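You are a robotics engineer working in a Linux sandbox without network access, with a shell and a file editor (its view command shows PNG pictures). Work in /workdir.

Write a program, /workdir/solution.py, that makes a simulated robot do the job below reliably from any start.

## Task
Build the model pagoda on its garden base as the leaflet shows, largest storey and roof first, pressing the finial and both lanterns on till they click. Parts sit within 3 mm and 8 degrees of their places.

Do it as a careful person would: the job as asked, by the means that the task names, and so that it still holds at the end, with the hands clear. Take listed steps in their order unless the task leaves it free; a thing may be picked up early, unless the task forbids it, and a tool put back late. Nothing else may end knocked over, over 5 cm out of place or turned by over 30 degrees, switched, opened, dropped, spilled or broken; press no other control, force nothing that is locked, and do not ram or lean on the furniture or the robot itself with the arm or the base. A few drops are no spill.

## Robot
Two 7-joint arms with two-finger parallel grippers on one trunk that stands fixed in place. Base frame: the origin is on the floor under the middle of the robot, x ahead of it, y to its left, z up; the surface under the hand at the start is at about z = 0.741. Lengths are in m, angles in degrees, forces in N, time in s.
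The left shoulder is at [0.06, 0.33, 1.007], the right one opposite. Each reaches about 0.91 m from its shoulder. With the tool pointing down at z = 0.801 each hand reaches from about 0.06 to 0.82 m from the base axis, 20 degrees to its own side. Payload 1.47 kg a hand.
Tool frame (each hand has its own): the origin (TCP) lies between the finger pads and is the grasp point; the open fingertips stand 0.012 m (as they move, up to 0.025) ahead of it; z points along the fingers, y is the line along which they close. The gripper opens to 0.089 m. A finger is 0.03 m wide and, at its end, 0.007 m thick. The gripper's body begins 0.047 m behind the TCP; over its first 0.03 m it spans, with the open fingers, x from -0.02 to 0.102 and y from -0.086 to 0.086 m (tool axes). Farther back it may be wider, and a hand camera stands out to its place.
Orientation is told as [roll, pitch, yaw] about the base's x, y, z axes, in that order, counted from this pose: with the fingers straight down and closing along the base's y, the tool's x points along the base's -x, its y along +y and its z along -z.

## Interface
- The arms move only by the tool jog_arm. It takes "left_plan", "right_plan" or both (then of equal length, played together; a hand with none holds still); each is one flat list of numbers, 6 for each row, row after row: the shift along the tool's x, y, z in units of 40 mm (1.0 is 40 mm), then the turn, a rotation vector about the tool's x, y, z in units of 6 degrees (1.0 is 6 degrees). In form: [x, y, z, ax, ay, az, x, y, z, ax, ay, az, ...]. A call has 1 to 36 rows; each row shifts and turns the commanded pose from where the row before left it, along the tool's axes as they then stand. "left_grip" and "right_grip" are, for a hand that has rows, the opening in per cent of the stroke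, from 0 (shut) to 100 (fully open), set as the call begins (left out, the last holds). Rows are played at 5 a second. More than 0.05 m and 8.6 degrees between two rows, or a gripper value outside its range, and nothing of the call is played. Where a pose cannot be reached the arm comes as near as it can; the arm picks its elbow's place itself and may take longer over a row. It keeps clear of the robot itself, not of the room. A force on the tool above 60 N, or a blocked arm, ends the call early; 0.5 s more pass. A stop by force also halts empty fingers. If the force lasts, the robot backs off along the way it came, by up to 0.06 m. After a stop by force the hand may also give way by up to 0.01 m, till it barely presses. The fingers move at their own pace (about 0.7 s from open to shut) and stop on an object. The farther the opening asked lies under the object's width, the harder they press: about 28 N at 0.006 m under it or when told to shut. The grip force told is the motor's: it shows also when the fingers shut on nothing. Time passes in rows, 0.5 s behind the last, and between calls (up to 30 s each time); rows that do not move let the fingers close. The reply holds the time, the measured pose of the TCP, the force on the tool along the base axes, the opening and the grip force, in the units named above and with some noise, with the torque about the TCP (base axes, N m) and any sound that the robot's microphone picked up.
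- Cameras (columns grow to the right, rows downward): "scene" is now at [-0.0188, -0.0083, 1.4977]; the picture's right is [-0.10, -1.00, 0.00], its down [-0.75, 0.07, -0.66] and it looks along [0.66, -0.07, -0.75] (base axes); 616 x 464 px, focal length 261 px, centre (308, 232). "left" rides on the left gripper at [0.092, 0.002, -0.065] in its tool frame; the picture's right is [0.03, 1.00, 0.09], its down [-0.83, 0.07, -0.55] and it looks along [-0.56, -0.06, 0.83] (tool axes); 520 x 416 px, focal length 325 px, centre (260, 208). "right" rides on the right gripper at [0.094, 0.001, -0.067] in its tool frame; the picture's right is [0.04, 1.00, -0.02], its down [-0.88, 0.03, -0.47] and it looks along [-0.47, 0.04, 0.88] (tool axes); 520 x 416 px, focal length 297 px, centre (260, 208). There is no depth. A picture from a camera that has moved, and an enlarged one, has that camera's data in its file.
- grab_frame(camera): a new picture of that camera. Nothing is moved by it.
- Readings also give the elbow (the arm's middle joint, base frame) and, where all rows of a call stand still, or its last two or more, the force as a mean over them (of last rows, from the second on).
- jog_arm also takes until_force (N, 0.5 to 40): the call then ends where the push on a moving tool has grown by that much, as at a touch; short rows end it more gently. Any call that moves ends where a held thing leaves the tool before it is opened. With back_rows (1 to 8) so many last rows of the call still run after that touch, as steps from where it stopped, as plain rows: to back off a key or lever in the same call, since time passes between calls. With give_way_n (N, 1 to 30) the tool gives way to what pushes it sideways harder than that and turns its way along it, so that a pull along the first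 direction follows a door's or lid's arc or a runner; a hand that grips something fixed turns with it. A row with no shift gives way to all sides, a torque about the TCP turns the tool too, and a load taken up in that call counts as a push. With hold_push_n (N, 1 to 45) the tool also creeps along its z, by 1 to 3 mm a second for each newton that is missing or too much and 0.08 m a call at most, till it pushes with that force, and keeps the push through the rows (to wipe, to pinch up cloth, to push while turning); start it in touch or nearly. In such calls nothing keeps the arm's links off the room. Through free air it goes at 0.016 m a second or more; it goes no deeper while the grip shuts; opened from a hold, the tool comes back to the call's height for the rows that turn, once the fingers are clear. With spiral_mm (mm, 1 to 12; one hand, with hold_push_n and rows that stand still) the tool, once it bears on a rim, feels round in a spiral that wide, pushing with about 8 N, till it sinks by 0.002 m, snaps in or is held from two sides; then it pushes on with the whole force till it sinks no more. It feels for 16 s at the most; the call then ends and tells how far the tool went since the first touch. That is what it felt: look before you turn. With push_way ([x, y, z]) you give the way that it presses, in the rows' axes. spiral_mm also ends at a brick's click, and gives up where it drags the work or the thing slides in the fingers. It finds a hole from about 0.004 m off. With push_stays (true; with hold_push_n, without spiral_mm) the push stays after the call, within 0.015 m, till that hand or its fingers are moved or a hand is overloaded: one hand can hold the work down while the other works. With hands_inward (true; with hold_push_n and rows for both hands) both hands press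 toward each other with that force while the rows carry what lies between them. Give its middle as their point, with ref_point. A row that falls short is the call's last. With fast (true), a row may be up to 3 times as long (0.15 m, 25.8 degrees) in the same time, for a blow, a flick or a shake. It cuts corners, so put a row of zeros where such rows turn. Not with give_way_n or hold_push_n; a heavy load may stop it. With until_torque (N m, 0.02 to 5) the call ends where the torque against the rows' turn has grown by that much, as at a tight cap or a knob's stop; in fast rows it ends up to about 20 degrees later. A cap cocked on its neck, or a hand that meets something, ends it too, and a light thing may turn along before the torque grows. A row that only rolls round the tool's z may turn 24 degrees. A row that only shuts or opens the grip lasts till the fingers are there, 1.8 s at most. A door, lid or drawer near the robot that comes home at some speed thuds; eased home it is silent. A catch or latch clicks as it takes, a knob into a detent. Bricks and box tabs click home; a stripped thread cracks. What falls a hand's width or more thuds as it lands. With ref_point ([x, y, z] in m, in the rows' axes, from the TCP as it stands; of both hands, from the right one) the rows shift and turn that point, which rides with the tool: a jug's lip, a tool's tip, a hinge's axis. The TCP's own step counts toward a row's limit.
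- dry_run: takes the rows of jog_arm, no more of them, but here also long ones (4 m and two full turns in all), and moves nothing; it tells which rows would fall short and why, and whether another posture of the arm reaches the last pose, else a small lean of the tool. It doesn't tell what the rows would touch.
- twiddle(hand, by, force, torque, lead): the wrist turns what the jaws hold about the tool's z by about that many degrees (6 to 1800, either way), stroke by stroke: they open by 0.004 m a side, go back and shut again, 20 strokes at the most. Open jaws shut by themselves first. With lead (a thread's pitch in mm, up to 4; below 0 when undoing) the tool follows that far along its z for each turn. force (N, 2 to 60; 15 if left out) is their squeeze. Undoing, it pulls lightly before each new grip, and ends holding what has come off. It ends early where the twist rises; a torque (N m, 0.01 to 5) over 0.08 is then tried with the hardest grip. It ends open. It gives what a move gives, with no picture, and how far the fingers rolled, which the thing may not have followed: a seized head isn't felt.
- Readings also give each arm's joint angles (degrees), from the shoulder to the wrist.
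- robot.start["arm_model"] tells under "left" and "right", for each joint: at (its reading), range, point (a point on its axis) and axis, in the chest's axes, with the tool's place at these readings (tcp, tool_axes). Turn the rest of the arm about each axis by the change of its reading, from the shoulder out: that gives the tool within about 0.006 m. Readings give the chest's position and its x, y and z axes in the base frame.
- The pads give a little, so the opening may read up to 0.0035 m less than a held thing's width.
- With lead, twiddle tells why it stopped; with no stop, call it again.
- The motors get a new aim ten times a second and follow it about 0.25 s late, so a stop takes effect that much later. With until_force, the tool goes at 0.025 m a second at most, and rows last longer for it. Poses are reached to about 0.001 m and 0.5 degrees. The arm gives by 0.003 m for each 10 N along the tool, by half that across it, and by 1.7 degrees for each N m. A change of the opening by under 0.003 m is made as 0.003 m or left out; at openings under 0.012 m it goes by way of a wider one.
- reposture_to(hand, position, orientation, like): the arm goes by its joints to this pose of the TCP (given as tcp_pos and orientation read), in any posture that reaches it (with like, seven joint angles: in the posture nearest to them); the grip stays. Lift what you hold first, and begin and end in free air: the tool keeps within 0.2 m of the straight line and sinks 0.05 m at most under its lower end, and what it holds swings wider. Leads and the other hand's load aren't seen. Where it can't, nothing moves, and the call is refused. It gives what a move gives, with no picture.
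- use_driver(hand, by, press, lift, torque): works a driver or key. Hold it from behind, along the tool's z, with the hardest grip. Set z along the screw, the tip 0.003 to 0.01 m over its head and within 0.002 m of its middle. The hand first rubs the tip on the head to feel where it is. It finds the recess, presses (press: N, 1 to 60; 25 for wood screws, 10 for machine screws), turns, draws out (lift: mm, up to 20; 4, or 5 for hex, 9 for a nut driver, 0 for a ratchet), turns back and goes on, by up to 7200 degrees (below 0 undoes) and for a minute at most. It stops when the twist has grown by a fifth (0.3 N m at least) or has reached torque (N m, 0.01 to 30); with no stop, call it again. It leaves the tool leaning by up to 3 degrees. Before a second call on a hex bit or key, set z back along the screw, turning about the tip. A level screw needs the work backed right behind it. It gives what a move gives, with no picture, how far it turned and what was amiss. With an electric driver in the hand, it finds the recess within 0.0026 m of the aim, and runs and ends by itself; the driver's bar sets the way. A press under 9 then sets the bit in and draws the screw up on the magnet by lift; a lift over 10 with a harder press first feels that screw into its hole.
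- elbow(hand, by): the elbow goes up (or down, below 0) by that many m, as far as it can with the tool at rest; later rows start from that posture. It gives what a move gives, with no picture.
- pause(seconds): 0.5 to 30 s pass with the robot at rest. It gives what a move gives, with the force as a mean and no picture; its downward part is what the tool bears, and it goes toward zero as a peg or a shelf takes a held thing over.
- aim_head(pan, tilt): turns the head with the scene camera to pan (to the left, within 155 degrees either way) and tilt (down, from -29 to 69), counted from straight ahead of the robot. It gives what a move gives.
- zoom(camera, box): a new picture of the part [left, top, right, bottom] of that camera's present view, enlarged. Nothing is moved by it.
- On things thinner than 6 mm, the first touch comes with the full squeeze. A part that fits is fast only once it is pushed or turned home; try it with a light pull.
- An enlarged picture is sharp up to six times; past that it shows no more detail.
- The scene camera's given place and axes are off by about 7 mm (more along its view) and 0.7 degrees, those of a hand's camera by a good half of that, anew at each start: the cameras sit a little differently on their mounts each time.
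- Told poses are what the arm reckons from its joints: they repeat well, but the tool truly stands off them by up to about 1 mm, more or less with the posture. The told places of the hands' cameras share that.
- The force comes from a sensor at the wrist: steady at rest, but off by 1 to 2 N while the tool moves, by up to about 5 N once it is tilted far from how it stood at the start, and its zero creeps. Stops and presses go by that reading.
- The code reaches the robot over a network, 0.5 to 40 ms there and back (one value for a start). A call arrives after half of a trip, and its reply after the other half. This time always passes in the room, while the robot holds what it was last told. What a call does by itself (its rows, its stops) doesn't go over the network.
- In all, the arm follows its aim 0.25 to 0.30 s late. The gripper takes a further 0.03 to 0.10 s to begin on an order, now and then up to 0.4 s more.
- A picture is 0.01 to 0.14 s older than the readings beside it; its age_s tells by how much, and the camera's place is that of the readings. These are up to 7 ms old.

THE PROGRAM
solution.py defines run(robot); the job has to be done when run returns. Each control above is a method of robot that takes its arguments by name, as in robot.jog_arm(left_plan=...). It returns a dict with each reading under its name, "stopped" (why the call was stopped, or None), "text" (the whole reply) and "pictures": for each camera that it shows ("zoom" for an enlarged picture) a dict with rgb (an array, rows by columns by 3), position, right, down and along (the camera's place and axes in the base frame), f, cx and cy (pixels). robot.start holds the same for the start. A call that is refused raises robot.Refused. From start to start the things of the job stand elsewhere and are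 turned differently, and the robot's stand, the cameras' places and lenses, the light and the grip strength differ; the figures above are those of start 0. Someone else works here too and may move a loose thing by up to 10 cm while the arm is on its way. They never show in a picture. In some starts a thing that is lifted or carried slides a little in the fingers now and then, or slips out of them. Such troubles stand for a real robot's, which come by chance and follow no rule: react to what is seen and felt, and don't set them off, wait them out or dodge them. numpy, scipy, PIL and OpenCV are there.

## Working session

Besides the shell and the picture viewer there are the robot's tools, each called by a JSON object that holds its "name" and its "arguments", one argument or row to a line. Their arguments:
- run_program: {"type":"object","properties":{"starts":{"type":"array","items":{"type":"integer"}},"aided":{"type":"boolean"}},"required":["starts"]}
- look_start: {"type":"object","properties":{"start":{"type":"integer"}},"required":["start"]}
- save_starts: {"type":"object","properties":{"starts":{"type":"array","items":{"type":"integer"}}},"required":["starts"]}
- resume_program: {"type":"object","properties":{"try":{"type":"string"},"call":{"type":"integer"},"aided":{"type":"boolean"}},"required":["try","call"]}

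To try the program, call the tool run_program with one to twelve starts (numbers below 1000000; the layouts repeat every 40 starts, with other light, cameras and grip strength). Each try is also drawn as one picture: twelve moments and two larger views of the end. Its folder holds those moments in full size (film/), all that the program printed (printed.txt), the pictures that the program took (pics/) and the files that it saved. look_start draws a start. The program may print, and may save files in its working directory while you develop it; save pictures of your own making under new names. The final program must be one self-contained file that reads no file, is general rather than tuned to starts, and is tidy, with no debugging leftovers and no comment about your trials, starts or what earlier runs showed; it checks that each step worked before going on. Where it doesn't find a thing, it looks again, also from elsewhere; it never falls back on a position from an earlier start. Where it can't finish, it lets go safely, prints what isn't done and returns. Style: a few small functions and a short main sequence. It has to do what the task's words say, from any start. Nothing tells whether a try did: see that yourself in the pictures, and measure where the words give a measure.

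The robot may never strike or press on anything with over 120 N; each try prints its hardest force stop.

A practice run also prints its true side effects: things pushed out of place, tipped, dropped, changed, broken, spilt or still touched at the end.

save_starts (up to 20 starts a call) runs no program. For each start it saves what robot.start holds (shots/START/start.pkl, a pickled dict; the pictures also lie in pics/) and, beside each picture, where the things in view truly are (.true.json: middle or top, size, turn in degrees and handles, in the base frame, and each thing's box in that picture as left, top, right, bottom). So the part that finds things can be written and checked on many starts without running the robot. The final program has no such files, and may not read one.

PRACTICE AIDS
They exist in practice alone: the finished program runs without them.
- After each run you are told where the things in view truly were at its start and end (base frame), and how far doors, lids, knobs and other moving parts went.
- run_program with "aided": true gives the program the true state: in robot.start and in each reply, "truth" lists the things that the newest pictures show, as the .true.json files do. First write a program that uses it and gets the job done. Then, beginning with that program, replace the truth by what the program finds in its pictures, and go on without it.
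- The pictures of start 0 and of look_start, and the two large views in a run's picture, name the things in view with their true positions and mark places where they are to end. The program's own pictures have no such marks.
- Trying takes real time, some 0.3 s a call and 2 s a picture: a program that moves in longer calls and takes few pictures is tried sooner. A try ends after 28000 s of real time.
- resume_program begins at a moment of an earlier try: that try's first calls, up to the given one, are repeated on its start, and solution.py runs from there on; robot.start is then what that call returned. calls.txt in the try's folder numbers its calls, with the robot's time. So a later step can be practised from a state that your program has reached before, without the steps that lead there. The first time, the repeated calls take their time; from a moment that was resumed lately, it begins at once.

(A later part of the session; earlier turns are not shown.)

```bash
cd /workdir && ls && wc -l src/*.py dev/*.py && cat sm.sh && cat lg.py
```

```text
bak
build.py
data
dev
ed.py
lg.py
mk.py
mont.py
pics
runs
shots
sm.sh
solution.py
src
start0
tab.py
tab2.py
   162 src/a_geometry.py
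   163 src/b_shapes.py
   187 src/c_vision.py
    99 src/c_vmatch.py
    97 src/d_kinematics.py
   255 src/e_robot.py
   140 src/f_setup.py
   131 src/g_survey.py
    83 src/h_look.py
   173 src/i_plan.py
   128 src/i_rescue.py
   289 src/j_act.py
    44 dev/dbg.py
    16 dev/e1.py
    40 dev/e2.py
    37 dev/e3.py
    36 dev/e4.py
     8 dev/env.py
    34 dev/f1.py
    75 dev/f2.py
    27 dev/f3.py
    27 dev/f4.py
     8 dev/f5.py
    11 dev/h1.py
    26 dev/h2.py
     6 dev/h3.py
    15 dev/h4.py
     4 dev/h5.py
    20 dev/h6.py
     9 dev/h7.py
    16 dev/h8.py
    17 dev/hard.py
    16 dev/k1.py
    28 dev/lib.py
    13 dev/m_exp.py
    35 dev/m_main.py
    25 dev/m_shapes.py
     8 dev/m_survey.py
    13 dev/mv.py
    19 dev/r2.py
    26 dev/refine.py
    48 dev/shape.py
     8 dev/show.py
    72 dev/sim.py
    29 dev/t1.py
    18 dev/t10.py
    17 dev/t11.py
    22 dev/t2.py
     6 dev/t3.py
    16 dev/t4.py
    26 dev/t5.py
    30 dev/t6.py
    14 dev/t7.py
     7 dev/t8.py
    11 dev/t9.py
    11 dev/u1.py
     4 dev/u2.py
    13 dev/u3.py
    12 dev/u4.py
    19 dev/u5.py
     7 dev/w1.py
     9 dev/w2.py
    15 dev/w3.py
    13 dev/w4.py
     4 dev/w5.py
    13 dev/why.py
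    22 dev/why2.py
    14 dev/why3.py
    15 dev/x1.py
     3 dev/x2.py
    16 dev/x3.py
    13 dev/x4.py
    62 dev/xlib.py
  3155 total
for d in /workdir/runs/$1_*; do r=$(basename $d); echo "--- $r"; python3 /workdir/lg.py $r | grep -E "=====|TROUBLE|STOP|OTHER|refused|~~|gone|jumped|Error|done|pop|thud" | grep -v "lantern \[.*\] 1$" | awk '/=====/{h=$3" "$4" "$5; next}{print (h?"["h"] ":"") $0; h=""}' | cut -c1-${W:-140} | uniq -c | sed 's/^ *1 //' | head -${N:-25}; done
import sys,re
# lg.py RUN [from-part [to-part]] ; compact view of dbg.txt
f=sys.argv[1]; a=int(sys.argv[2]) if len(sys.argv)>2 else 0; b=int(sys.argv[3]) if len(sys.argv)>3 else 99
k=-1; out=[]
for l in open(f'/workdir/runs/{f}/dbg.txt'):
    l=re.sub(' +',' ',l.rstrip()); m=re.search(r'===== (\d+)',l)
    if m: k=int(m.group(1))
    if not a<=k<=b: continue
    if not m: l=re.sub(r'^ ?\d+ ','',l)
    l=re.sub(r'(\[[^\]]*\])',lambda m:re.sub(r'-?\d+\.\d+',lambda n:('%.1f'%float(n.group())).replace('-0.0','0').replace('.0',''),m.group(1)),l)
    w=l.split()[0] if l.split() else ''
    if w in('lower','press') and 'plan' not in l:
        l=l.replace('False ','').replace('True','STOP')
        if w=='lower' and 'STOP' not in l: l=re.sub(r'(\d+\.\d)\d* \[.*',r'\1',l)
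        if out and out[-1].startswith(w) and 'plan' not in out[-1]:
            out[-1]=(out[-1] if w=='lower' else 'press ..')+l[5:]; continue
    if w=='via' or w=='seek': continue
    out.append(l)
print('\n'.join(o[:330] for o in out))
```

```bash
cd /workdir && cat src/j_act.py
```

```text
# ---------------------------------------------------------------- taking, fitting and letting go

TOUCH = 3       # N


def opening(rig, part, tool, width):
    """How wide the fingers have room to open round a part."""
    gaps = np.array([2, 2.5, 3.5, 5, 7]) * MM
    costs = crowding(np.array([tool] * len(gaps)), width, gaps, rig.obstacles([part])) + MM / gaps
    return width + 2 * gaps[costs.argmin()]


def holding(move):
    return -3.5 * MM < move.arm.width - move.width < 1.5 * MM


def check_grip(move):
    if not holding(move):
        raise Trouble(f"the fingers do not hold the {move.part.name} as they should")


def approach(rig, move, width):
    """Brings the opened fingers down round the part, after a last look with the hand's own camera."""
    arm, part = move.arm, move.part
    arm.other.travel(arm.other.home)
    arm.grip(width)
    rise = part.points()[:, 2].max() - (part.pose @ move.tool)[2, 3] + 2 * HOVER
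    arm.travel(backed_off(part.pose @ move.tool, rise))
    whole, (focus, radius) = arm.camera.whole(), part.handle()
    views = [arm.camera.close_up(whole, focus, radius + 8 * MM)]
    score = settle(rig, part, views, (1.5, 1.5, 1, 0.1, 0.1, 0.3))
    DBG('  hover', score, part.pose, arm.pose)
    SNAP('hover', views, [part], rig)
    if score < ABSENT and share_in_view(rig, part, whole) > 0.6:
        raise Trouble(f"the {part.name} is no longer where it was")
    tool = part.pose @ move.tool
    arm.follow([backed_off(tool, height) for height in np.r_[rise - 5 * MM:0:-2.5 * MM, 0]], until_force=TOUCH)
    DBG('  down', untwist(inverse(tool) @ arm.pose) * 1000)
    if apart(arm.pose, tool)[0] > 1.8 * MM:
        arm.slide(backed_off(arm.pose, rise), 5 * MM)
        raise Trouble(f"the fingers met something on their way to the {part.name}")


def take(rig, move):
    """Grips the part and lifts it."""
    arm, part = move.arm, move.part
    approach(rig, move, opening(rig, part, part.pose @ move.tool, move.width))
    arm.grip(max(0, move.width - 7 * MM))
    arm.load, arm.hold = part, inverse(arm.pose) @ part.pose
    if move.place.support is rig.mat and 2 * MM < move.width - arm.width < 6 * MM:
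        move.width = arm.width
        arm.grip(move.width - 7 * MM)
    DBG('  gripped', move.width * 1000, arm.width * 1000, arm.reading("grasp_force"), arm.reading("contact_force"))
    check_grip(move)
    arm.slide(shift(z=2 * HOVER) @ arm.pose, 5 * MM, until_force=4 * TOUCH)
    check_grip(move)


def tool_at(move, height):
    """The tool's pose with the held part so far above its place."""
    return move.place.pose(height) @ inverse(move.arm.hold)


def height_of(move):
    return move.part.pose[2, 3] - move.place.pose()[2, 3]


def meeting(move):
    """Points round the mouth of a place and on the end of the part that goes to it."""
    part, mouth = move.part, move.place.pose(move.place.entry)
    end = part.mesh.points[part.mesh.points[:, 2] < 45 * MM]
    return np.r_[apply(shift(z=-8 * MM) @ mouth, end), apply(shift(z=max(0, height_of(move) - move.place.entry)) @ mouth, end)]


def look_on(move, points, eyes):
    """Takes the free hand to where its camera sees the points across these eyes' lines of sight, if it can."""
    arm, place = move.arm, move.place
    sweep = np.concatenate([shift(z=rise) @ arm.boxes() for rise in np.linspace(-height_of(move), HOVER, 4)])
    with contextlib.suppress(Trouble):
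        vantage(arm.other, points, [move.part, place.support, place.guide], points.mean(0) - eyes, sweep)


def glance(arms, focus, radius):
    """A close-up and a whole view from each of these hands' cameras."""
    wholes = [arm.camera.whole() for arm in arms]
    return [(arm.camera.close_up(whole, focus, radius), whole) for arm, whole in zip(arms, wholes)]


def watch(rig, move, points):
    """Looks at the part with the hands' cameras, and trues its pose against what it is to sit on."""
    arm, part, place = move.arm, move.part, move.place
    focus, radius = (points.min(0) + points.max(0)) / 2, np.ptp(points, axis=0).max() / 2 + 15 * MM
    pairs = glance([arm.other] * arm.other.faces(focus), focus, radius)
    if part.long and arm.load:
        look_on(move, points, [arm.eye, arm.other.eye])
        pairs += glance([arm.other], focus, radius)
    else:
        pairs += glance([arm], focus, radius)
    views = [view for pair in pairs for view in pair[:1 + part.long]]
    pivot, spreads = (arm.pose, (2, 0.5, 2, 1.5, 4, 1.5)) if arm.load else (frame(part.centre()), (1.5, 1.5, 2, 3, 3, 3))
    before = part.pose
    score = track(rig, part, views, pivot, spreads)
    near = [thing for thing in (rig.base, *rig.built) if np.linalg.norm(thing.centre() - focus) < radius + thing.radius]
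    freedoms = [(thing, thing.pose, (0.1, 0.1, 0.3, 0.1, 0.1, 0.1) if thing.long and not arm.load else (0.001,) * 6)
                for thing in near] + [(part, pivot, spreads)]
    views = fit(freedoms, views, rig.things)
    if arm.load:
        arm.hold = inverse(arm.pose) @ part.pose
    DBG('  watch', score, 'off', untwist(inverse(place.pose(place.entry if arm.load else 0)) @ part.pose) * np.repeat([1000, 57.3], 3), 'moved', untwist(inverse(pivot) @ part.pose @ inverse(before) @ pivot) * np.repeat([1000, 57.3], 3), 'support', [certainty(thing, views, rig.things) for thing in near], 'tip' if place.guide else '', place.guide.top() * 1000 if place.guide else '')
    SNAP('watch', views, [f[0] for f in freedoms], rig)
    return score


def line_up(rig, move):
    """Brings the held part just over the mouth of its place, by sight."""
    arm, place = move.arm, move.place
    for _ in range(4):
        check_grip(move)
        if watch(rig, move, meeting(move)) < ABSENT:
            raise Trouble(f"the {move.part.name} is not to be seen between the fingers")
        if np.all(np.less(apart(arm.aim @ arm.hold, place.pose(place.entry + 5 * MM)), (1.5 * MM, 1.5))):
            return
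        arm.slide(tool_at(move, place.entry + 17 * MM), 5 * MM, until_force=TOUCH)
        arm.slide(tool_at(move, place.entry + 5 * MM), 3 * MM, until_force=TOUCH)
    raise Trouble(f"the {move.part.name} cannot be lined up with its place")


def lower(move):
    """Lowers the held part into its place, slowly at the mouth and at the end; where it catches, tries a hair aside."""
    arm, place = move.arm, move.place
    hair = (1.2 if move.part.long else 0.5) * MM
    for aside in (shift(), shift(hair), shift(-hair / 2, 0.9 * hair), shift(-hair / 2, -0.9 * hair)):
        heights = [height_of(move)]
        while heights[-1] > place.drop:
            midway = place.drop + 6 * MM < heights[-1] < place.entry - 12 * MM
            heights.append(max(place.drop, heights[-1] - (3 if midway else 1) * MM))
        stopped = arm.follow([aside @ tool_at(move, height) for height in heights], until_force=1.3 * TOUCH)
        DBG('  lower', bool(stopped), untwist(inverse(place.pose(height_of(move))) @ move.part.pose)[:2] * 1000, height_of(move) * 1000, arm.reading("contact_force"))
        check_grip(move)
        if height_of(move) < place.drop + 1.3 * MM:
            return True
        arm.slide(shift(z=3 * MM) @ arm.pose)
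    return False


def put(rig, move):
    """Carries the held part to its place and sets it in."""
    arm, part, place = move.arm, move.part, move.place
    arm.travel(tool_at(move, place.entry + HOVER))
    check_grip(move)
    if place.support is rig.mat:
        return arm.slide(tool_at(move, place.drop), 2 * MM, until_force=TOUCH)
    look_on(move, meeting(move), [arm.eye])
    for _ in range(3):
        line_up(rig, move)
        if lower(move):
            return
        arm.slide(shift(z=place.entry + 8 * MM - height_of(move)) @ arm.pose, 5 * MM)
    raise Trouble(f"the {part.name} does not go in")


def let_go(rig, move):
    """Opens the fingers and draws them up and away."""
    arm, part = move.arm, move.part
    arm.load = None
    arm.grip(opening(rig, part, arm.pose, max(move.width, arm.width)))
    arm.slide(backed_off(arm.pose, part.points()[:, 2].max() - arm.pose[2, 3] + 1.5 * HOVER), 6 * MM)


def press(rig, part):
    """Presses straight down on a part's point, harder and harder, till it clicks."""
    move = plan_press(rig, part)
    arm, pushed, seen = move.arm, np.zeros(3), part.pose
    approach(rig, move, move.width)
    part.pose, straight, rest = seen, arm.pose[:3, 3], arm.reading("contact_force")
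    while not rig.clicked and (force := arm.reading("contact_force") - rest)[2] < 43 and pushed[2] > -0.06:
        drift = straight - arm.pose[:3, 3]
        DBG('  press', drift * 1000, force)
        if drift[2] > 10 * MM:
            break
        step = np.r_[(drift + 0.25 * MM * force)[:2], -2 * MM]
        arm.slide(frame(step) @ arm.aim)
        pushed += step
    arm.slide(frame(-pushed) @ arm.aim, 4 * MM)
    arm.slide(shift(z=HOVER) @ arm.pose, 4 * MM)
    if not rig.clicked:
        raise Trouble(f"the {part.name} does not click")


def nudge(rig, move):
    """Shoves a part gently with the shut fingers."""
    arm, part = move.arm, move.part
    DBG('nudge', part.name, move.cost, part.pose @ move.tool, move.push * 1000)
    approach(rig, move, 0)
    start = arm.pose[:3, 3]
    arm.slide(frame(move.push) @ arm.aim, 2.5 * MM, until_force=TOUCH)
    DBG('  nudged', (arm.pose[:3, 3] - start) * 1000, arm.reading("contact_force"))
    part.pose = frame(arm.pose[:3, 3] - start - unit(move.push) * 3 * MM) @ part.pose
    arm.slide(frame(-unit(move.push) * 2 * MM) @ arm.pose)
    arm.slide(shift(z=2.5 * HOVER) @ arm.pose, 4 * MM)


def seated(part, place):
    """Whether the part sits in its place."""
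    off = inverse(place.pose()) @ part.pose
    turned = part.shape.period != ROUND and abs(wrap(bearing(off[:3, 0]), part.shape.period)) > 5
    miss = apply(off, part.middle) - part.middle
    miss[2] -= np.clip(miss[2], 0, place.drop * place.clicks)
    return np.linalg.norm(miss) < 2.2 * MM and angle(off[:3, 2], UP) < 3 and not turned


def put_back(rig, move, origin):
    """Sets what the fingers still hold down where it came from; a part that has left them has to be found anew."""
    arm, tool = move.arm, origin @ move.tool
    if arm.width < max(move.width - 5.5 * MM, 1.5 * MM):
        let_go(rig, move)
        move.part.pose = None
        return
    if apart(arm.pose, tool)[0] > 2 * HOVER:
        if np.linalg.norm((move.part.pose - move.place.pose())[:2, 3]) < HOVER:
            arm.slide(shift(z=max(0, move.place.entry + HOVER - height_of(move))) @ arm.pose, 5 * MM)
        arm.travel(shift(z=2 * HOVER) @ tool)
    arm.slide(tool, 2 * MM, until_force=TOUCH)
    let_go(rig, move)
    move.part.pose = origin


def carry_out(rig, move):
    """Makes a move, and looks how the part then lies."""
    DBG('move', move.part.name, move.arm.hand, move.cost, 'tool', move.tool, 'to', move.place.pose())
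    origin = move.part.pose
    try:
        take(rig, move)
        put(rig, move)
    except Trouble:
        DBG('mishap', __import__('sys').exc_info()[1], move.arm.width * 1000, move.part.pose)
        if move.arm.load:
            put_back(rig, move, origin)
        raise
    let_go(rig, move)
    move.part.pose = shift(z=-height_of(move)) @ move.part.pose
    focus, radius = move.part.handle()
    if move.place.support is not rig.mat and watch(rig, move, focus + np.array([[-0.8], [0.8]]) * radius) < ABSENT:
        raise Trouble(f"the {move.part.name} did not stay where it was put")


def advance(rig, part, place, mishaps):
    """Makes the next move toward getting a part to its place."""
    move = plan(rig, part, place)
    if move.cost + 2 * mishaps > 7 and not part.long:
        rescue = plan_rescue(rig, part, mishaps)
        move = rescue if rescue.cost + 5 < move.cost + 2 * mishaps else move
    if np.isinf(move.cost):
        raise Trouble(f"there is no room to grip the {part.name}")
    (carry_out if move.place else nudge)(rig, move)


def mount(rig, part, place):
    """Gets one part to its place, trying anew after any mishap."""
    rig.clicked, mishaps = False, 0
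    for _ in range(12):
        try:
            survey(rig)
            if part.pose is None:
                raise Trouble(f"the {part.name} is not to be found")
            known = len(rig.loose())
            inspect(rig, part)
            if len(rig.loose()) < known:
                continue
            if not seated(part, place):
                advance(rig, part, place, mishaps)
                mishaps = 0
            if seated(part, place):
                if place.clicks and not rig.clicked:
                    press(rig, part)
                return rig.built.append(part)
        except Trouble as trouble:
            DBG('TROUBLE', trouble)
            mishaps += 1
            if "to be found" in str(trouble) or mishaps > 4:
                raise
    raise Trouble(f"the {part.name} could not be fitted")


def run(robot):
    rig = Rig(robot)
    get_ready(rig)
    for part, place in places(rig).items():
        mount(rig, part, place)
```

```bash
cd /workdir && cat src/i_plan.py
```

```text
# ---------------------------------------------------------------- where parts go and how to hold them

HOVER = 25 * MM


@dataclass
class Place:
    """Where a part is to go."""
    support: Thing
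    offset: np.ndarray      # the part's pose in the support's frame
    entry: float = 0.0      # how far above that it first meets anything
    guide: Thing = None     # what it meets there, if not the support
    clicks: bool = False
    drop: float = 0.0       # how far above its seat it is let go
    slant: float = 0.0      # how much its way down leans toward the front

    def pose(self, height=0.0):
        pose = level(self.support.pose) @ shift(-self.slant * max(0, height - self.entry), 0, height) @ self.offset
        if self.guide:
            pose[:2, 3] += (self.guide.top() - pose[:3, 3])[:2] * np.clip(height / self.entry, 0, 1)
        return pose


def places(rig):
    """The place of each part in the model."""
    base, mm = rig.base, rig.base.mm
    left, right, steps, *tower, pole, cap, spire, tip = rig.parts
    return {left: Place(base, shift(-81.5 * mm, 48 * mm, 13.44 * mm), 5.8 * mm, clicks=True, drop=1.5 * mm),
            right: Place(base, shift(-81.5 * mm, -48 * mm, 13.44 * mm), 5.8 * mm, clicks=True, drop=1.5 * mm),
            steps: Place(base, shift(-47.6 * mm, 0, 9.1 * mm), 3.6 * mm, drop=1 * mm, slant=0.13),
            **{part: Place(below, shift(z=below.shape.seat * mm), below.shape.entry * mm)
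               for below, part in zip([base] + tower, tower)},
            pole: Place(base, shift(z=13.44 * mm), 209 * mm, tower[-2], drop=1.5 * mm),
            cap: Place(tower[-1], shift(z=tower[-1].shape.seat * mm), 57.8 * mm, pole, drop=7.5 * mm),
            spire: Place(cap, shift(z=cap.shape.seat * mm), 46.3 * mm, pole, drop=1 * mm),
            tip: Place(spire, shift(z=spire.shape.seat * mm), 7.9 * mm, pole, clicks=True, drop=4 * mm)}


class Grips:
    """The ways to hold a part: tool poses in its frame, by turn about its axis and by kind of grip."""

    def __init__(self, part):
        self.part, self.turns, kinds = part, np.arange(0, 360, min(part.shape.period, 180)), []
        for group, (band, pitch) in enumerate(itertools.product(part.shape.bands, range(-120, 121, 10))):
            width, length, low, high = np.array(band[:4]) * part.mm
            spots = np.stack(np.meshgrid(np.linspace(-0.47, 0.47, 15) * length, 0,
                                         np.linspace(-0.47, 0.47, 15) * (high - low)), -1).reshape(-1, 3)
            side, _, ahead = apply(inverse(attitude(0, pitch)), spots).T
            middle = (band[4:] or [np.eye(4)])[0] @ shift(z=(low + high) / 2)
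            pads = max(1, max(length, 12 * MM) * (high - low) / (30 * 12 * MM ** 2))
            for aside, depth in itertools.product(np.arange(-12, 13, 4) * MM, np.r_[-8:0:2, 0:6, 6:19:2] * MM):
                cover = np.clip(np.minimum(depth - ahead, 15 * MM - np.abs(side - aside)) / (3 * MM) - 0.25, 0, 1)
                if cover.max() > 0.5 and cover.mean() * pads > 0.1:
                    weakness = 0.4 / min(cover.mean() * pads, 1) + abs(cover @ spots[:, 0]) / cover.sum() / 0.01
                    weakness += abs(aside) / 0.05 + ((pitch - 10) / 100) ** 2
                    tool = middle @ attitude(0, pitch) @ shift(aside, 0, depth - fingertips(width))
                    kinds.append((tool, width, weakness, group))
        hands = np.array([tool @ hand_boxes(width + 4 * MM) for tool, width, _, _ in kinds])
        kinds = itertools.compress(kinds, clearances(hands, part.boxes, MM).min(1) > 0.3 * MM)
        tools, self.widths, self.weakness, groups = map(np.array, zip(*kinds))
        self.tools = np.array([turn("z", degrees) @ tools for degrees in self.turns])
        _, self.leaders, self.groups = np.unique(groups, return_index=True, return_inverse=True)

    def costs(self, rig, pose, rise):
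        """How ill each arm, turn and kind of grip suits the part at this pose and up to so far above it."""
        tools, fixed = pose @ self.tools, rig.obstacles([self.part])
        leaders = tools[:, self.leaders].reshape(-1, 4, 4)
        costs = np.array([(arm.effort(leaders, fixed) + arm.effort(shift(z=rise) @ leaders, fixed)) / 2
                          for arm in rig.arms]).reshape(2, len(tools), -1)[..., self.groups]
        turns, kinds = np.nonzero(np.isfinite(costs).any(0))
        costs[:, turns, kinds] += crowding(tools[turns, kinds], self.widths[kinds], 2.5 * MM, fixed)
        return costs


def backed_off(tools, distance):
    """Tool poses after rising so far, at first with the fingers sliding along what lies between them."""
    slide, tools = unit(UP - tools[..., 2:3, 1] * tools[..., :3, 1]), tools.copy()
    tools[..., :3, 3] += UP * distance + (slide - UP) * min(distance, 15 * MM)
    return tools


def gaps_on_the_way(tools, widths, gap, fixed):
    """How near each obstacle is to the hand on its way down to each pose, with the fingers on a part or opened by a gap."""
    hands = np.array([np.concatenate([hand_boxes(round(width + 2 * more, 4)), hand_boxes(round(width, 4))[:2]])
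                      for width, more, _ in np.broadcast(widths, gap, tools[:, 0, 0])]).reshape(-1, 18, 4, 4)
    gaps = np.full((len(tools), len(fixed)), 10 * MM)
    for rise, spare in np.array([(0, 0), (12, 0), (30, 4), (60, 4)]) * MM:
        free = gaps.min(1) > -2 * MM
        moving = backed_off(tools[free], rise)[:, None] @ hands[free]
        gaps[free] = np.minimum(gaps[free], clearances(moving, fixed, 10 * MM + spare) - spare)
    return gaps


def crowding(tools, widths, gap, fixed):
    gaps = gaps_on_the_way(tools, widths, gap, fixed)
    return np.where(gaps.min(1) < 0.3 * MM, np.inf, 1.5 * ((1 - gaps / (10 * MM)) ** 4).sum(1))


@dataclass
class Move:
    """A part's way from where it lies to a place."""
    cost: float
    part: Thing
    arm: Arm
    tool: np.ndarray        # in the part's frame
    width: float
    place: Place = None
    push: np.ndarray = None


def cheapest(moves):
    return min(moves, key=lambda move: move.cost, default=Move(np.inf, None, None, None, 0))


def best_move(rig, grips, pose, taking, leaving, place):
    """The cheapest grip that serves for both taking a part from a pose and leaving it at a place."""
    turns = grips.turns - grips.turns[:, None]
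    unlike = np.where(turns % grips.part.shape.period, np.inf, 0)[..., None]
    moves = []
    for arm, costs in zip(rig.arms, taking[:, :, None] + leaving[:, None] + unlike + grips.weakness):
        take, leave, kind = np.unravel_index(np.argsort(costs, axis=None)[:150], costs.shape)
        ends = np.r_[shift(z=2 * HOVER) @ pose @ grips.tools[take, kind],
                     place.pose(place.entry + HOVER) @ grips.tools[leave, kind]]
        costs = costs[take, leave, kind] + 0.1 * arm.effort(ends, rig.obstacles(rig.parts)).reshape(2, -1).sum(0)
        k = costs.argmin()
        moves.append(Move(costs[k], grips.part, arm, grips.tools[take[k], kind[k]], grips.widths[kind[k]],
                          replace(place, offset=place.offset @ turn("z", turns[take[k], leave[k]]))))
    return cheapest(moves)


def free_spots(rig, part, shunned=()):
    """Up to three spots of the mat, in its frame, where a part has room to rest."""
    spots = np.stack(np.meshgrid(np.arange(-0.08, 0.081, 0.02), np.arange(-0.34, 0.341, 0.02), 0), -1).reshape(-1, 3)
    posts = np.array([rig.mat.pose @ frame(spot) @ box(1, 1, (5, 100)) for spot in spots])[:, None]
    room = clearances(posts, np.array([*rig.obstacles(rig.things[:2]), *shunned]), 0.09).min(1) - np.abs(spots) @ (0.1, 0.03, 0)
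    for _ in range(3):
        spot = spots[room.argmax()]
        if room.max() > 0.8 * part.radius:
            yield spot
        room[np.linalg.norm(spots - spot, axis=1) < 0.08] = -1


def plan(rig, part, place):
    """The next move toward getting a part to its place: straight there, or by way of the mat and a better grip."""
    grips = Grips(part)
    taking, leaving = grips.costs(rig, part.pose, 2 * HOVER), grips.costs(rig, place.pose(place.drop), place.entry + HOVER)
    moves = [best_move(rig, grips, part.pose, taking, leaving, place)]
    DBG('  plan', part.name, moves[0].cost, (taking + grips.weakness).min((1, 2)), (leaving + grips.weakness).min((1, 2)))
    if moves[0].cost > 5.5 and np.isfinite(taking).any() and not part.long:
        for spot, lean in itertools.product(free_spots(rig, part), part.shape.leans):
            for yaw in (0, 180) if lean or part.shape.period == 360 else (0,):
                stop = Place(rig.mat, resting(part, spot, yaw, lean))
                resting_there = grips.costs(rig, stop.pose(), 2 * HOVER)
                moves.append(best_move(rig, grips, part.pose, taking, resting_there, stop))
                moves[-1].cost += best_move(rig, grips, stop.pose(), resting_there, leaving, place).cost
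                DBG('  via', stop.pose(), moves[-1].cost)
    return cheapest(moves)


def plan_press(rig, part):
    """How the edges of the fingers, a little apart, can bear on both sides of a part's point."""
    width, fixed = 6.5 * part.mm, rig.obstacles([part])
    ways = list(itertools.product(range(0, 360, 15), (0, 90, -90), (0, 10, -10, 20, -20)))
    tools = np.array([frame(part.top()) @ attitude(heading, tilt + lean)
                      @ shift(15 * MM * np.sign(tilt), 0, 12 * MM * bool(tilt) - fingertips(width))
                      for heading, tilt, lean in ways])
    costs = [arm.effort(tools, fixed) + arm.effort(shift(z=2 * HOVER) @ tools, fixed) for arm in rig.arms]
    costs += crowding(shift(z=-6 * MM) @ tools, width, 0, fixed) + np.abs(ways) @ (0, 0.003, 0.05)
    arm, k = np.unravel_index(costs.argmin(), costs.shape)
    DBG('  press plan', arm, ways[k], costs.min())
    if np.isinf(costs.min()):
        raise Trouble(f"there is no room to press the {part.name}")
    return Move(costs.min(), part, rig.arms[arm], inverse(part.pose) @ tools[k], width)
```

```bash
cd /workdir && cat src/a_geometry.py src/b_shapes.py
```

```text
import contextlib
import copy
import functools
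import heapq
import itertools
from dataclasses import dataclass, replace

import cv2
import numpy as np
from scipy.spatial.transform import Rotation

MM = 0.001
UP = np.array([0.0, 0.0, 1.0])
HANDS = ("left", "right")
OPEN = 0.089


class Trouble(Exception):
    """A step did not work."""


# ---------------------------------------------------------------- poses (4 x 4 matrices)

def first(items):
    return items[0]


def unit(v):
    v = np.asarray(v, float)
    return v / np.maximum(np.linalg.norm(v, axis=-1, keepdims=True), 1e-12)


def frame(position=(0, 0, 0), axes=np.eye(3)):
    pose = np.eye(4)
    pose[:3, :3], pose[:3, 3] = axes, position
    return pose


def shift(x=0.0, y=0.0, z=0.0):
    return frame((x, y, z))


def turn(axis, degrees):
    i, j = {"x": (1, 2), "y": (2, 0), "z": (0, 1)}[axis]
    pose, angle = np.eye(4), np.radians(degrees)
    pose[i, i] = pose[j, j] = np.cos(angle)
    pose[j, i], pose[i, j] = np.sin(angle), -np.sin(angle)
    return pose


def twist(v):
    """The pose given by a shift and a rotation vector."""
    return frame(v[:3], Rotation.from_rotvec(v[3:6]).as_matrix())


def untwist(pose):
    return np.r_[pose[:3, 3], Rotation.from_matrix(pose[:3, :3]).as_rotvec()]


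def inverse(pose):
    return frame(-pose[:3, :3].T @ pose[:3, 3], pose[:3, :3].T)


def apply(pose, points):
    return np.asarray(points, float) @ pose[:3, :3].T + pose[:3, 3]


def blend(a, b, share):
    return a @ twist(untwist(inverse(a) @ b) * share)


def apart(a, b):
    """Distance and angle between two poses."""
    v = untwist(inverse(a) @ b)
    return np.linalg.norm(v[:3]), np.degrees(np.linalg.norm(v[3:]))


def angle(a, b):
    return np.degrees(np.arccos(np.clip(unit(a) @ unit(b), -1, 1)))


def bearing(v):
    return np.degrees(np.arctan2(v[1], v[0]))


def level(pose):
    return frame(pose[:3, 3]) @ turn("z", bearing(pose[:3, 0]))


def wrap(degrees, period=360.0):
    return (degrees + period / 2) % period - period / 2


# ---------------------------------------------------------------- meshes for seeing, boxes for keeping clear

class Mesh:
    """Coloured quadrilaterals with the edges between them; 'plain' faces only hide things."""

    def __init__(self, pieces, mm):
        points, faces, self.colours, lined = [], [], [], []
        for piece_points, piece_faces, colours, plain in pieces:
            faces += [[i + len(points) for i in face] for face in piece_faces]
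            points += list(piece_points)
            self.colours += colours
            lined += [not plain] * len(piece_faces)
        self.points, self.faces = np.array(points, float) * mm, np.array(faces)
        self.colours = np.array(self.colours)
        corners = self.points[self.faces]
        self.normals = unit(np.cross(corners[:, 2] - corners[:, 0], corners[:, 3] - corners[:, 1]))
        shared = {}
        for k in np.flatnonzero(lined):
            for i, j in zip(faces[k], np.roll(faces[k], 1)):
                if np.abs(self.points[i] - self.points[j]).max() > 1e-7:
                    shared.setdefault((min(i, j), max(i, j)), []).append(k)
        self.edges = np.array(list(shared)).reshape(-1, 2).astype(int)
        self.sides = np.array([(k[0], k[-1]) for k in shared.values()]).reshape(-1, 2).astype(int)
        a, b = self.sides.T
        self.border = a == b
        self.sharp = ((self.normals[a] * self.normals[b]).sum(1) < 0.8) | (self.colours[a] != self.colours[b])
        self.low, self.high = self.points.min(0), self.points.max(0)


def lathe(profile, colours, sides=4, at=(0, 0), stretch=0.0):
    """Sweeps (radius, height) pairs round a square or a circle, which may be stretched along x."""
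    phase = (np.arange(sides) + 0.5) * 2 * np.pi / sides
    ring = np.c_[np.cos(phase), np.sin(phase)] * (2 ** 0.5 if sides == 4 else 1.002)
    points = [(at[0] + r * x + stretch * np.sign(x), at[1] + r * y, z) for r, z in profile for x, y in ring]
    faces = [[k * sides + i, k * sides + (i + 1) % sides, (k + 1) * sides + (i + 1) % sides, (k + 1) * sides + i]
             for k in range(len(profile) - 1) for i in range(sides)]
    return points, faces, list(np.repeat(np.broadcast_to(colours, len(profile) - 1), sides)), False


def patch(corners, colour, plain=False):
    return corners, [[0, 1, 2, 3]], [colour], plain


def box(x, y, z):
    """A box between these limits (mm; one number means either way), as the map from a cube."""
    limits = np.array([(-v, v) if np.isscalar(v) else sorted(v) for v in (x, y, z)]) * MM
    return frame(limits.mean(1), np.diag(np.ptp(limits, axis=1) / 2))


def box_faces(boxes):
    points, faces = lathe([(1, -1), (1, 1)], "any")[:2]
    cube = np.array(points)[faces + [[3, 2, 1, 0], [4, 5, 6, 7]]]
    return np.concatenate([apply(one, cube) for one in boxes])


def clearances(moving, fixed, most=20 * MM):
    """For each set of moving boxes and each fixed box, the gap between them (below 0: they overlap)."""
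    if len(moving) > 200:
        return np.concatenate([clearances(half, fixed, most) for half in np.array_split(moving, 2)])
    offsets = moving[:, :, None, :3, 3] - fixed[:, :3, 3]
    spans = np.abs(moving[..., :3, :3]).sum(-1)[:, :, None] + np.abs(fixed[:, :3, :3]).sum(-1)
    k, a, b = np.nonzero((np.abs(offsets) - spans < most).all(-1))
    edges = np.concatenate([moving[k, a, :3, :3], fixed[b, :3, :3]], 2)
    ways = unit(edges.transpose(0, 2, 1))
    ways = np.concatenate([ways, unit(np.cross(ways[:, :3, None], ways[:, None, 3:]).reshape(-1, 9, 3) + 1e-9)], 1)
    gaps = np.abs(ways @ offsets[k, a, b, :, None])[..., 0] - np.abs(ways @ edges).sum(2)
    result = np.full((len(moving), len(fixed)), most)
    np.minimum.at(result, (k, b), gaps.max(1))
    return result
# ---------------------------------------------------------------- the kit (mm at nominal size, from each foot up)

ROUND = 30


@dataclass
class Shape:
    pieces: list
    boxes: list
    colour: str = "any"
    period: int = 360      # it looks the same after a turn by so many degrees
    bands: tuple = ()      # where it can be gripped: (width, length, lowest, highest[, frame])
    seat: float = 0.0      # the height at which it bears the next part
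    entry: float = 0.0     # how far above the seat that part first meets it
    leans: tuple = (0,)    # how far its axis leans in each way that it can rest


def tiers(*steps):
    """Stacked square boxes, each given by its half width and its top."""
    return [box(half, half, (low, high)) for (half, high), (_, low) in zip(steps, ((0, 0),) + steps)]


def storey(half, height):
    top = height + 5.85
    walls = lathe([(5.25, 0), (half - 0.8, 0), (half, 0.8), (half, height), (9.35, height), (9.35, top - 1.2),
                   (8.15, top), (6.45, top), (5.25, top - 1.2), (5.25, 0)], ["orange"] * 4 + ["wood"] * 4 + ["any"])
    columns, rows = ((-0.843, -0.414), (-0.3, 0.3), (0.414, 0.843)), ((0.752, 0.928), (0.194, 0.667), (0.119, 0.66))
    panels = [(*columns[k], *rows[0], "white") for k in range(3)] + [(*columns[k], *rows[1], "white") for k in (0, 2)]
    painted = [patch(apply(turn("z", side), np.array([(1, a, c), (1, b, c), (1, b, d), (1, a, d)])
                           * (half + 0.08, half, height)), colour)
               for a, b, c, d, colour in panels + [(*columns[1], *rows[2], "any")] for side in range(0, 360, 90)]
    return Shape([walls, *painted], tiers((half, height), (9.35, top)), "orange", 90,
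                 ((2 * half, 2 * half, 0, height),), height, 5.9, (0, 90))


def roof(eave, held, colour):
    rim, inner = held + 3.5, held + 0.45
    profile = [(9.7, 0), (eave - 0.3, 0), (eave, 3.2), (rim, 13.65), (rim, 20.15), (inner + 1.2, 20.15), (inner, 18.9),
               (inner, 11.5), (9.7, 11.5), (9.7, 0)]
    colours = ["any", "any", "slate"] + [colour] * 4 + ["slate", "any"]
    return Shape([lathe(profile, colours)], tiers((eave, 8.5), ((eave + rim) / 2, 13.3), (rim, 20.15)), "slate", 90,
                 ((2 * rim, 2 * rim, 13.6, 20.15),), 11.5, 8.65)


def stair():
    side = [(10.56, 0.8), (-10.56, 0.8), (-10.56, 5.7), (-5.25, 5.7), (-5.25, 9.6), (0, 9.6), (0, 13.4), (10.56, 13.4)]
    steps = ([(x, y, z) for x, z in side for y in (-14.4, 14.4)],
             [[i + 1, i, (i + 2) % 16, (i + 3) % 16] for i in range(0, 16, 2)], ["stone"] * 8, False)
    flanks = [patch([(a, 14.4 * s, 0), (b, 14.4 * s, 0), (b, 14.4 * s, z), (a, 14.4 * s, z)][::-s], "stone", True)
              for s in (-1, 1) for (a, z), (b, _) in zip(side[2::2], side[3::2])]
    return Shape([steps, *flanks], [box(10.6, 14.4, (0, 13.4))], "stone", 360, ((28.8, 16, 0, 11), (21.1, 28, 1, 5.7, turn("z", 90))))


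def lantern():
    profile = [(3.1, 0), (8.65, 0), (8.65, 7.7), (4.3, 9.6), (4.3, 16.3), (7.7, 18.25), (7.7, 20.2), (5.8, 20.2),
               (5.8, 26.85), (10.1, 26.85), (10.1, 28.35), (2.9, 32.65), (2.9, 34.55), (0.55, 37.5), (0, 37.5)]
    return Shape([lathe(profile, ["stone"] * 7 + ["any"] + ["stone"] * 6, 20)], tiers((9.2, 31), (3, 37.5)),
                 "stone", ROUND, ((20.2, 0, 26, 29), (17.3, 0, 0, 7.7)), leans=(0, 86))


def block():
    profile = [(4, 0), (10.75, 0), (11.52, 0.8), (11.52, 11.55), (2.8, 11.55), (2.8, 1.1), (4, 0)]
    return Shape([lathe(profile, "gold")], tiers((11.52, 11.55)), "gold", 90, ((23.05, 23, 0, 11.5),), 11.55)


def ringed_spire():
    profile = [(2.8, 0), (8.65, 0), (8.65, 1.9), (4.5, 5.75), (4.5, 8), (7.85, 8), (7.85, 9.45), (6.3, 34.9),
               (6.3, 36.3), (4.5, 36.3), (4.5, 38.4), (2.8, 38.4), (2.8, 0)]
    colours = ["gold"] * 5 + ["any", "gold", "any"] + ["gold"] * 3 + ["any"]
    return Shape([lathe(profile, colours, 20)], tiers((8.65, 5), (7.4, 30), (6.2, 36.3), (4.5, 38.4)), "gold", ROUND,
                 ((14.4, 0, 8, 36),), 38.4, leans=(0, 94))


def finial():
    profile = [(2.8, 0), (6.7, 0), (6.7, 8.65), (3.85, 10.55), (6.5, 14.4), (5.75, 18.25), (3.2, 21.2), (0.6, 24), (0, 24)]
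    return Shape([lathe(profile, "gold", 20)], tiers((6.7, 20), (4, 24)), "gold", ROUND, ((13.4, 0, 0, 8.65),), leans=(0, 92))


def pillar():
    profile = [(0, 0), (3.6, 0), (4.8, 1.5), (4.8, 202.2), (2.4, 202.2), (2.4, 261.7), (1.1, 263.2), (0, 263.2)]
    return Shape([lathe(profile, ["wood"] * 4 + ["gold"] * 3, 20)], tiers((4.8, 202.2), (2.4, 263.2)), "gold", ROUND,
                 ((4.8, 0, 225, 262),))


def holder():
    return Shape([lathe([(19, 0), (19, 28), (5.6, 28), (5.6, 0)], "wood")], tiers((19, 28)), "wood", 90)


def garden_base():
    rounding = [(66.8 + 2.1 * np.cos(a), 8 + 2.1 * np.sin(a)) for a in np.radians([0, 30, 60, 90])]
    ground = lathe([(68.9, 1.5), *rounding, (65.25, 10.1), (65.25, 13.44), (0, 13.44)], ["any"] * 6 + ["gravel"],
                   at=(-21.1, 0), stretch=12.45)
    plinth = lathe([(36.46, 13.44), (36.46, 24.96), (29.74, 24.96), (29.74, 26.9), (26.5, 26.9), (25.3, 25.7),
                    (25.3, 24.96), (6.5, 24.96), (5.24, 23.75), (5.24, 13.44)], ["stone"] * 8 + ["any"])
    pegs = [lathe([(2.82, 13.44), (2.82, 18.25), (1.8, 19.2), (0, 19.2)], "any", 16, (-81.5, y)) for y in (-48, 48)]
    recess = patch([(-58.65, -14.9, 13.5), (-36.5, -14.9, 13.5), (-36.5, 14.9, 13.5), (-58.65, 14.9, 13.5)], "any")
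    boxes = [box((-102.5, 60.3), 69, (0, 13.44)), box(36.5, 36.5, (0, 25)), box(30, 30, (0, 26.9)),
             box((-85, -78), (45, 51), (0, 19.2)), box((-85, -78), (-51, -45), (0, 19.2))]
    return Shape([ground, plinth, *pegs, recess], boxes, "gravel", 360, (), 24.96, 2)


def cutting_mat():
    top = patch([(-114.3, -416, 0), (114.3, -416, 0), (114.3, 416, 0), (-114.3, 416, 0)], "any")
    return Shape([top], [box(114.5, 416.5, (-50, 0))])


def surroundings():
    """The desk, the leaflet and room for the desk's other things, counted from the garden base."""
    boxes = [box((-200, 460), 900, (-700, -7)), box((-460, -200), 900, (-700, -35)),
             shift(0.1035, 0, -0.007) @ turn("y", 26) @ box((0, 150), (-495, -15), (-20, 310)),
             box((100, 190), (-60, 900), (-7, 22)), box((190, 460), 900, (-7, 150)), box((390, 460), 900, (0, 900)),
             box((-45, 90), (475, 900), (-7, 80)), box((-30, 80), (500, 900), (-7, 115)),
             box((-140, 190), (-900, -550), (-7, 40)),
             box((-460, 460), (-900, -780), (-700, 900)), box((-200, 460), (-900, -630), (220, 900))]
    return Shape([patch([(-200, -900, -7), (460, -900, -7), (460, 900, -7), (-200, 900, -7)], "any")], boxes)


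def unexplored():
    """Room for the loose parts while none has been found."""
    return np.array([box(200, 550, (0, 55)), box((-10, 90), (-440, -330), (0, 290))])


def kit():
    """The parts in the leaflet's order."""
    halves, heights = (24.96, 22.56, 20.16, 17.76, 15.36, 11.52), (32.64, 25.92, 25.92, 25.92, 25.92)
    shapes = {"left lantern": lantern(), "right lantern": lantern(), "stair": stair()}
    for k in range(5):
        shapes[f"storey {k + 1}"] = storey(halves[k], heights[k])
        shapes[f"roof {k + 1}"] = roof(49.9 - 3.84 * k, halves[k + 1], "red" if k < 4 else "gold")
    return {**shapes, "pillar": pillar(), "spire block": block(), "ringed spire": ringed_spire(), "finial": finial()}


class Thing:
    """A shape at its true size, and where it is."""

    def __init__(self, name, shape, scale=1.0, pose=None):
        self.name, self.shape, self.pose, self.mm = name, shape, pose, scale * MM
        self.mesh = Mesh(shape.pieces, self.mm)
        self.boxes = np.diag([scale, scale, scale, 1]) @ np.array(shape.boxes)
        self.middle = (self.mesh.low + self.mesh.high) / 2
        self.radius = np.linalg.norm(self.mesh.points - self.middle, axis=1).max()
        self.long = bool(self.mesh.high[2] > 0.1)

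    def centre(self):
        return apply(self.pose, self.middle)

    def points(self):
        return apply(self.pose, self.mesh.points)

    def faces(self):
        return self.points()[self.mesh.faces]

    def top(self):
        return apply(self.pose, UP * self.mesh.high)

    def handle(self):
        """Centre and radius of the thing, or of its upper end if it is long."""
        return (self.top() - 0.035 * self.pose[:3, 2], 0.04) if self.long else (self.centre(), self.radius)

    def at(self, pose):
        twin = copy.copy(self)
        twin.pose = pose
        return twin
```

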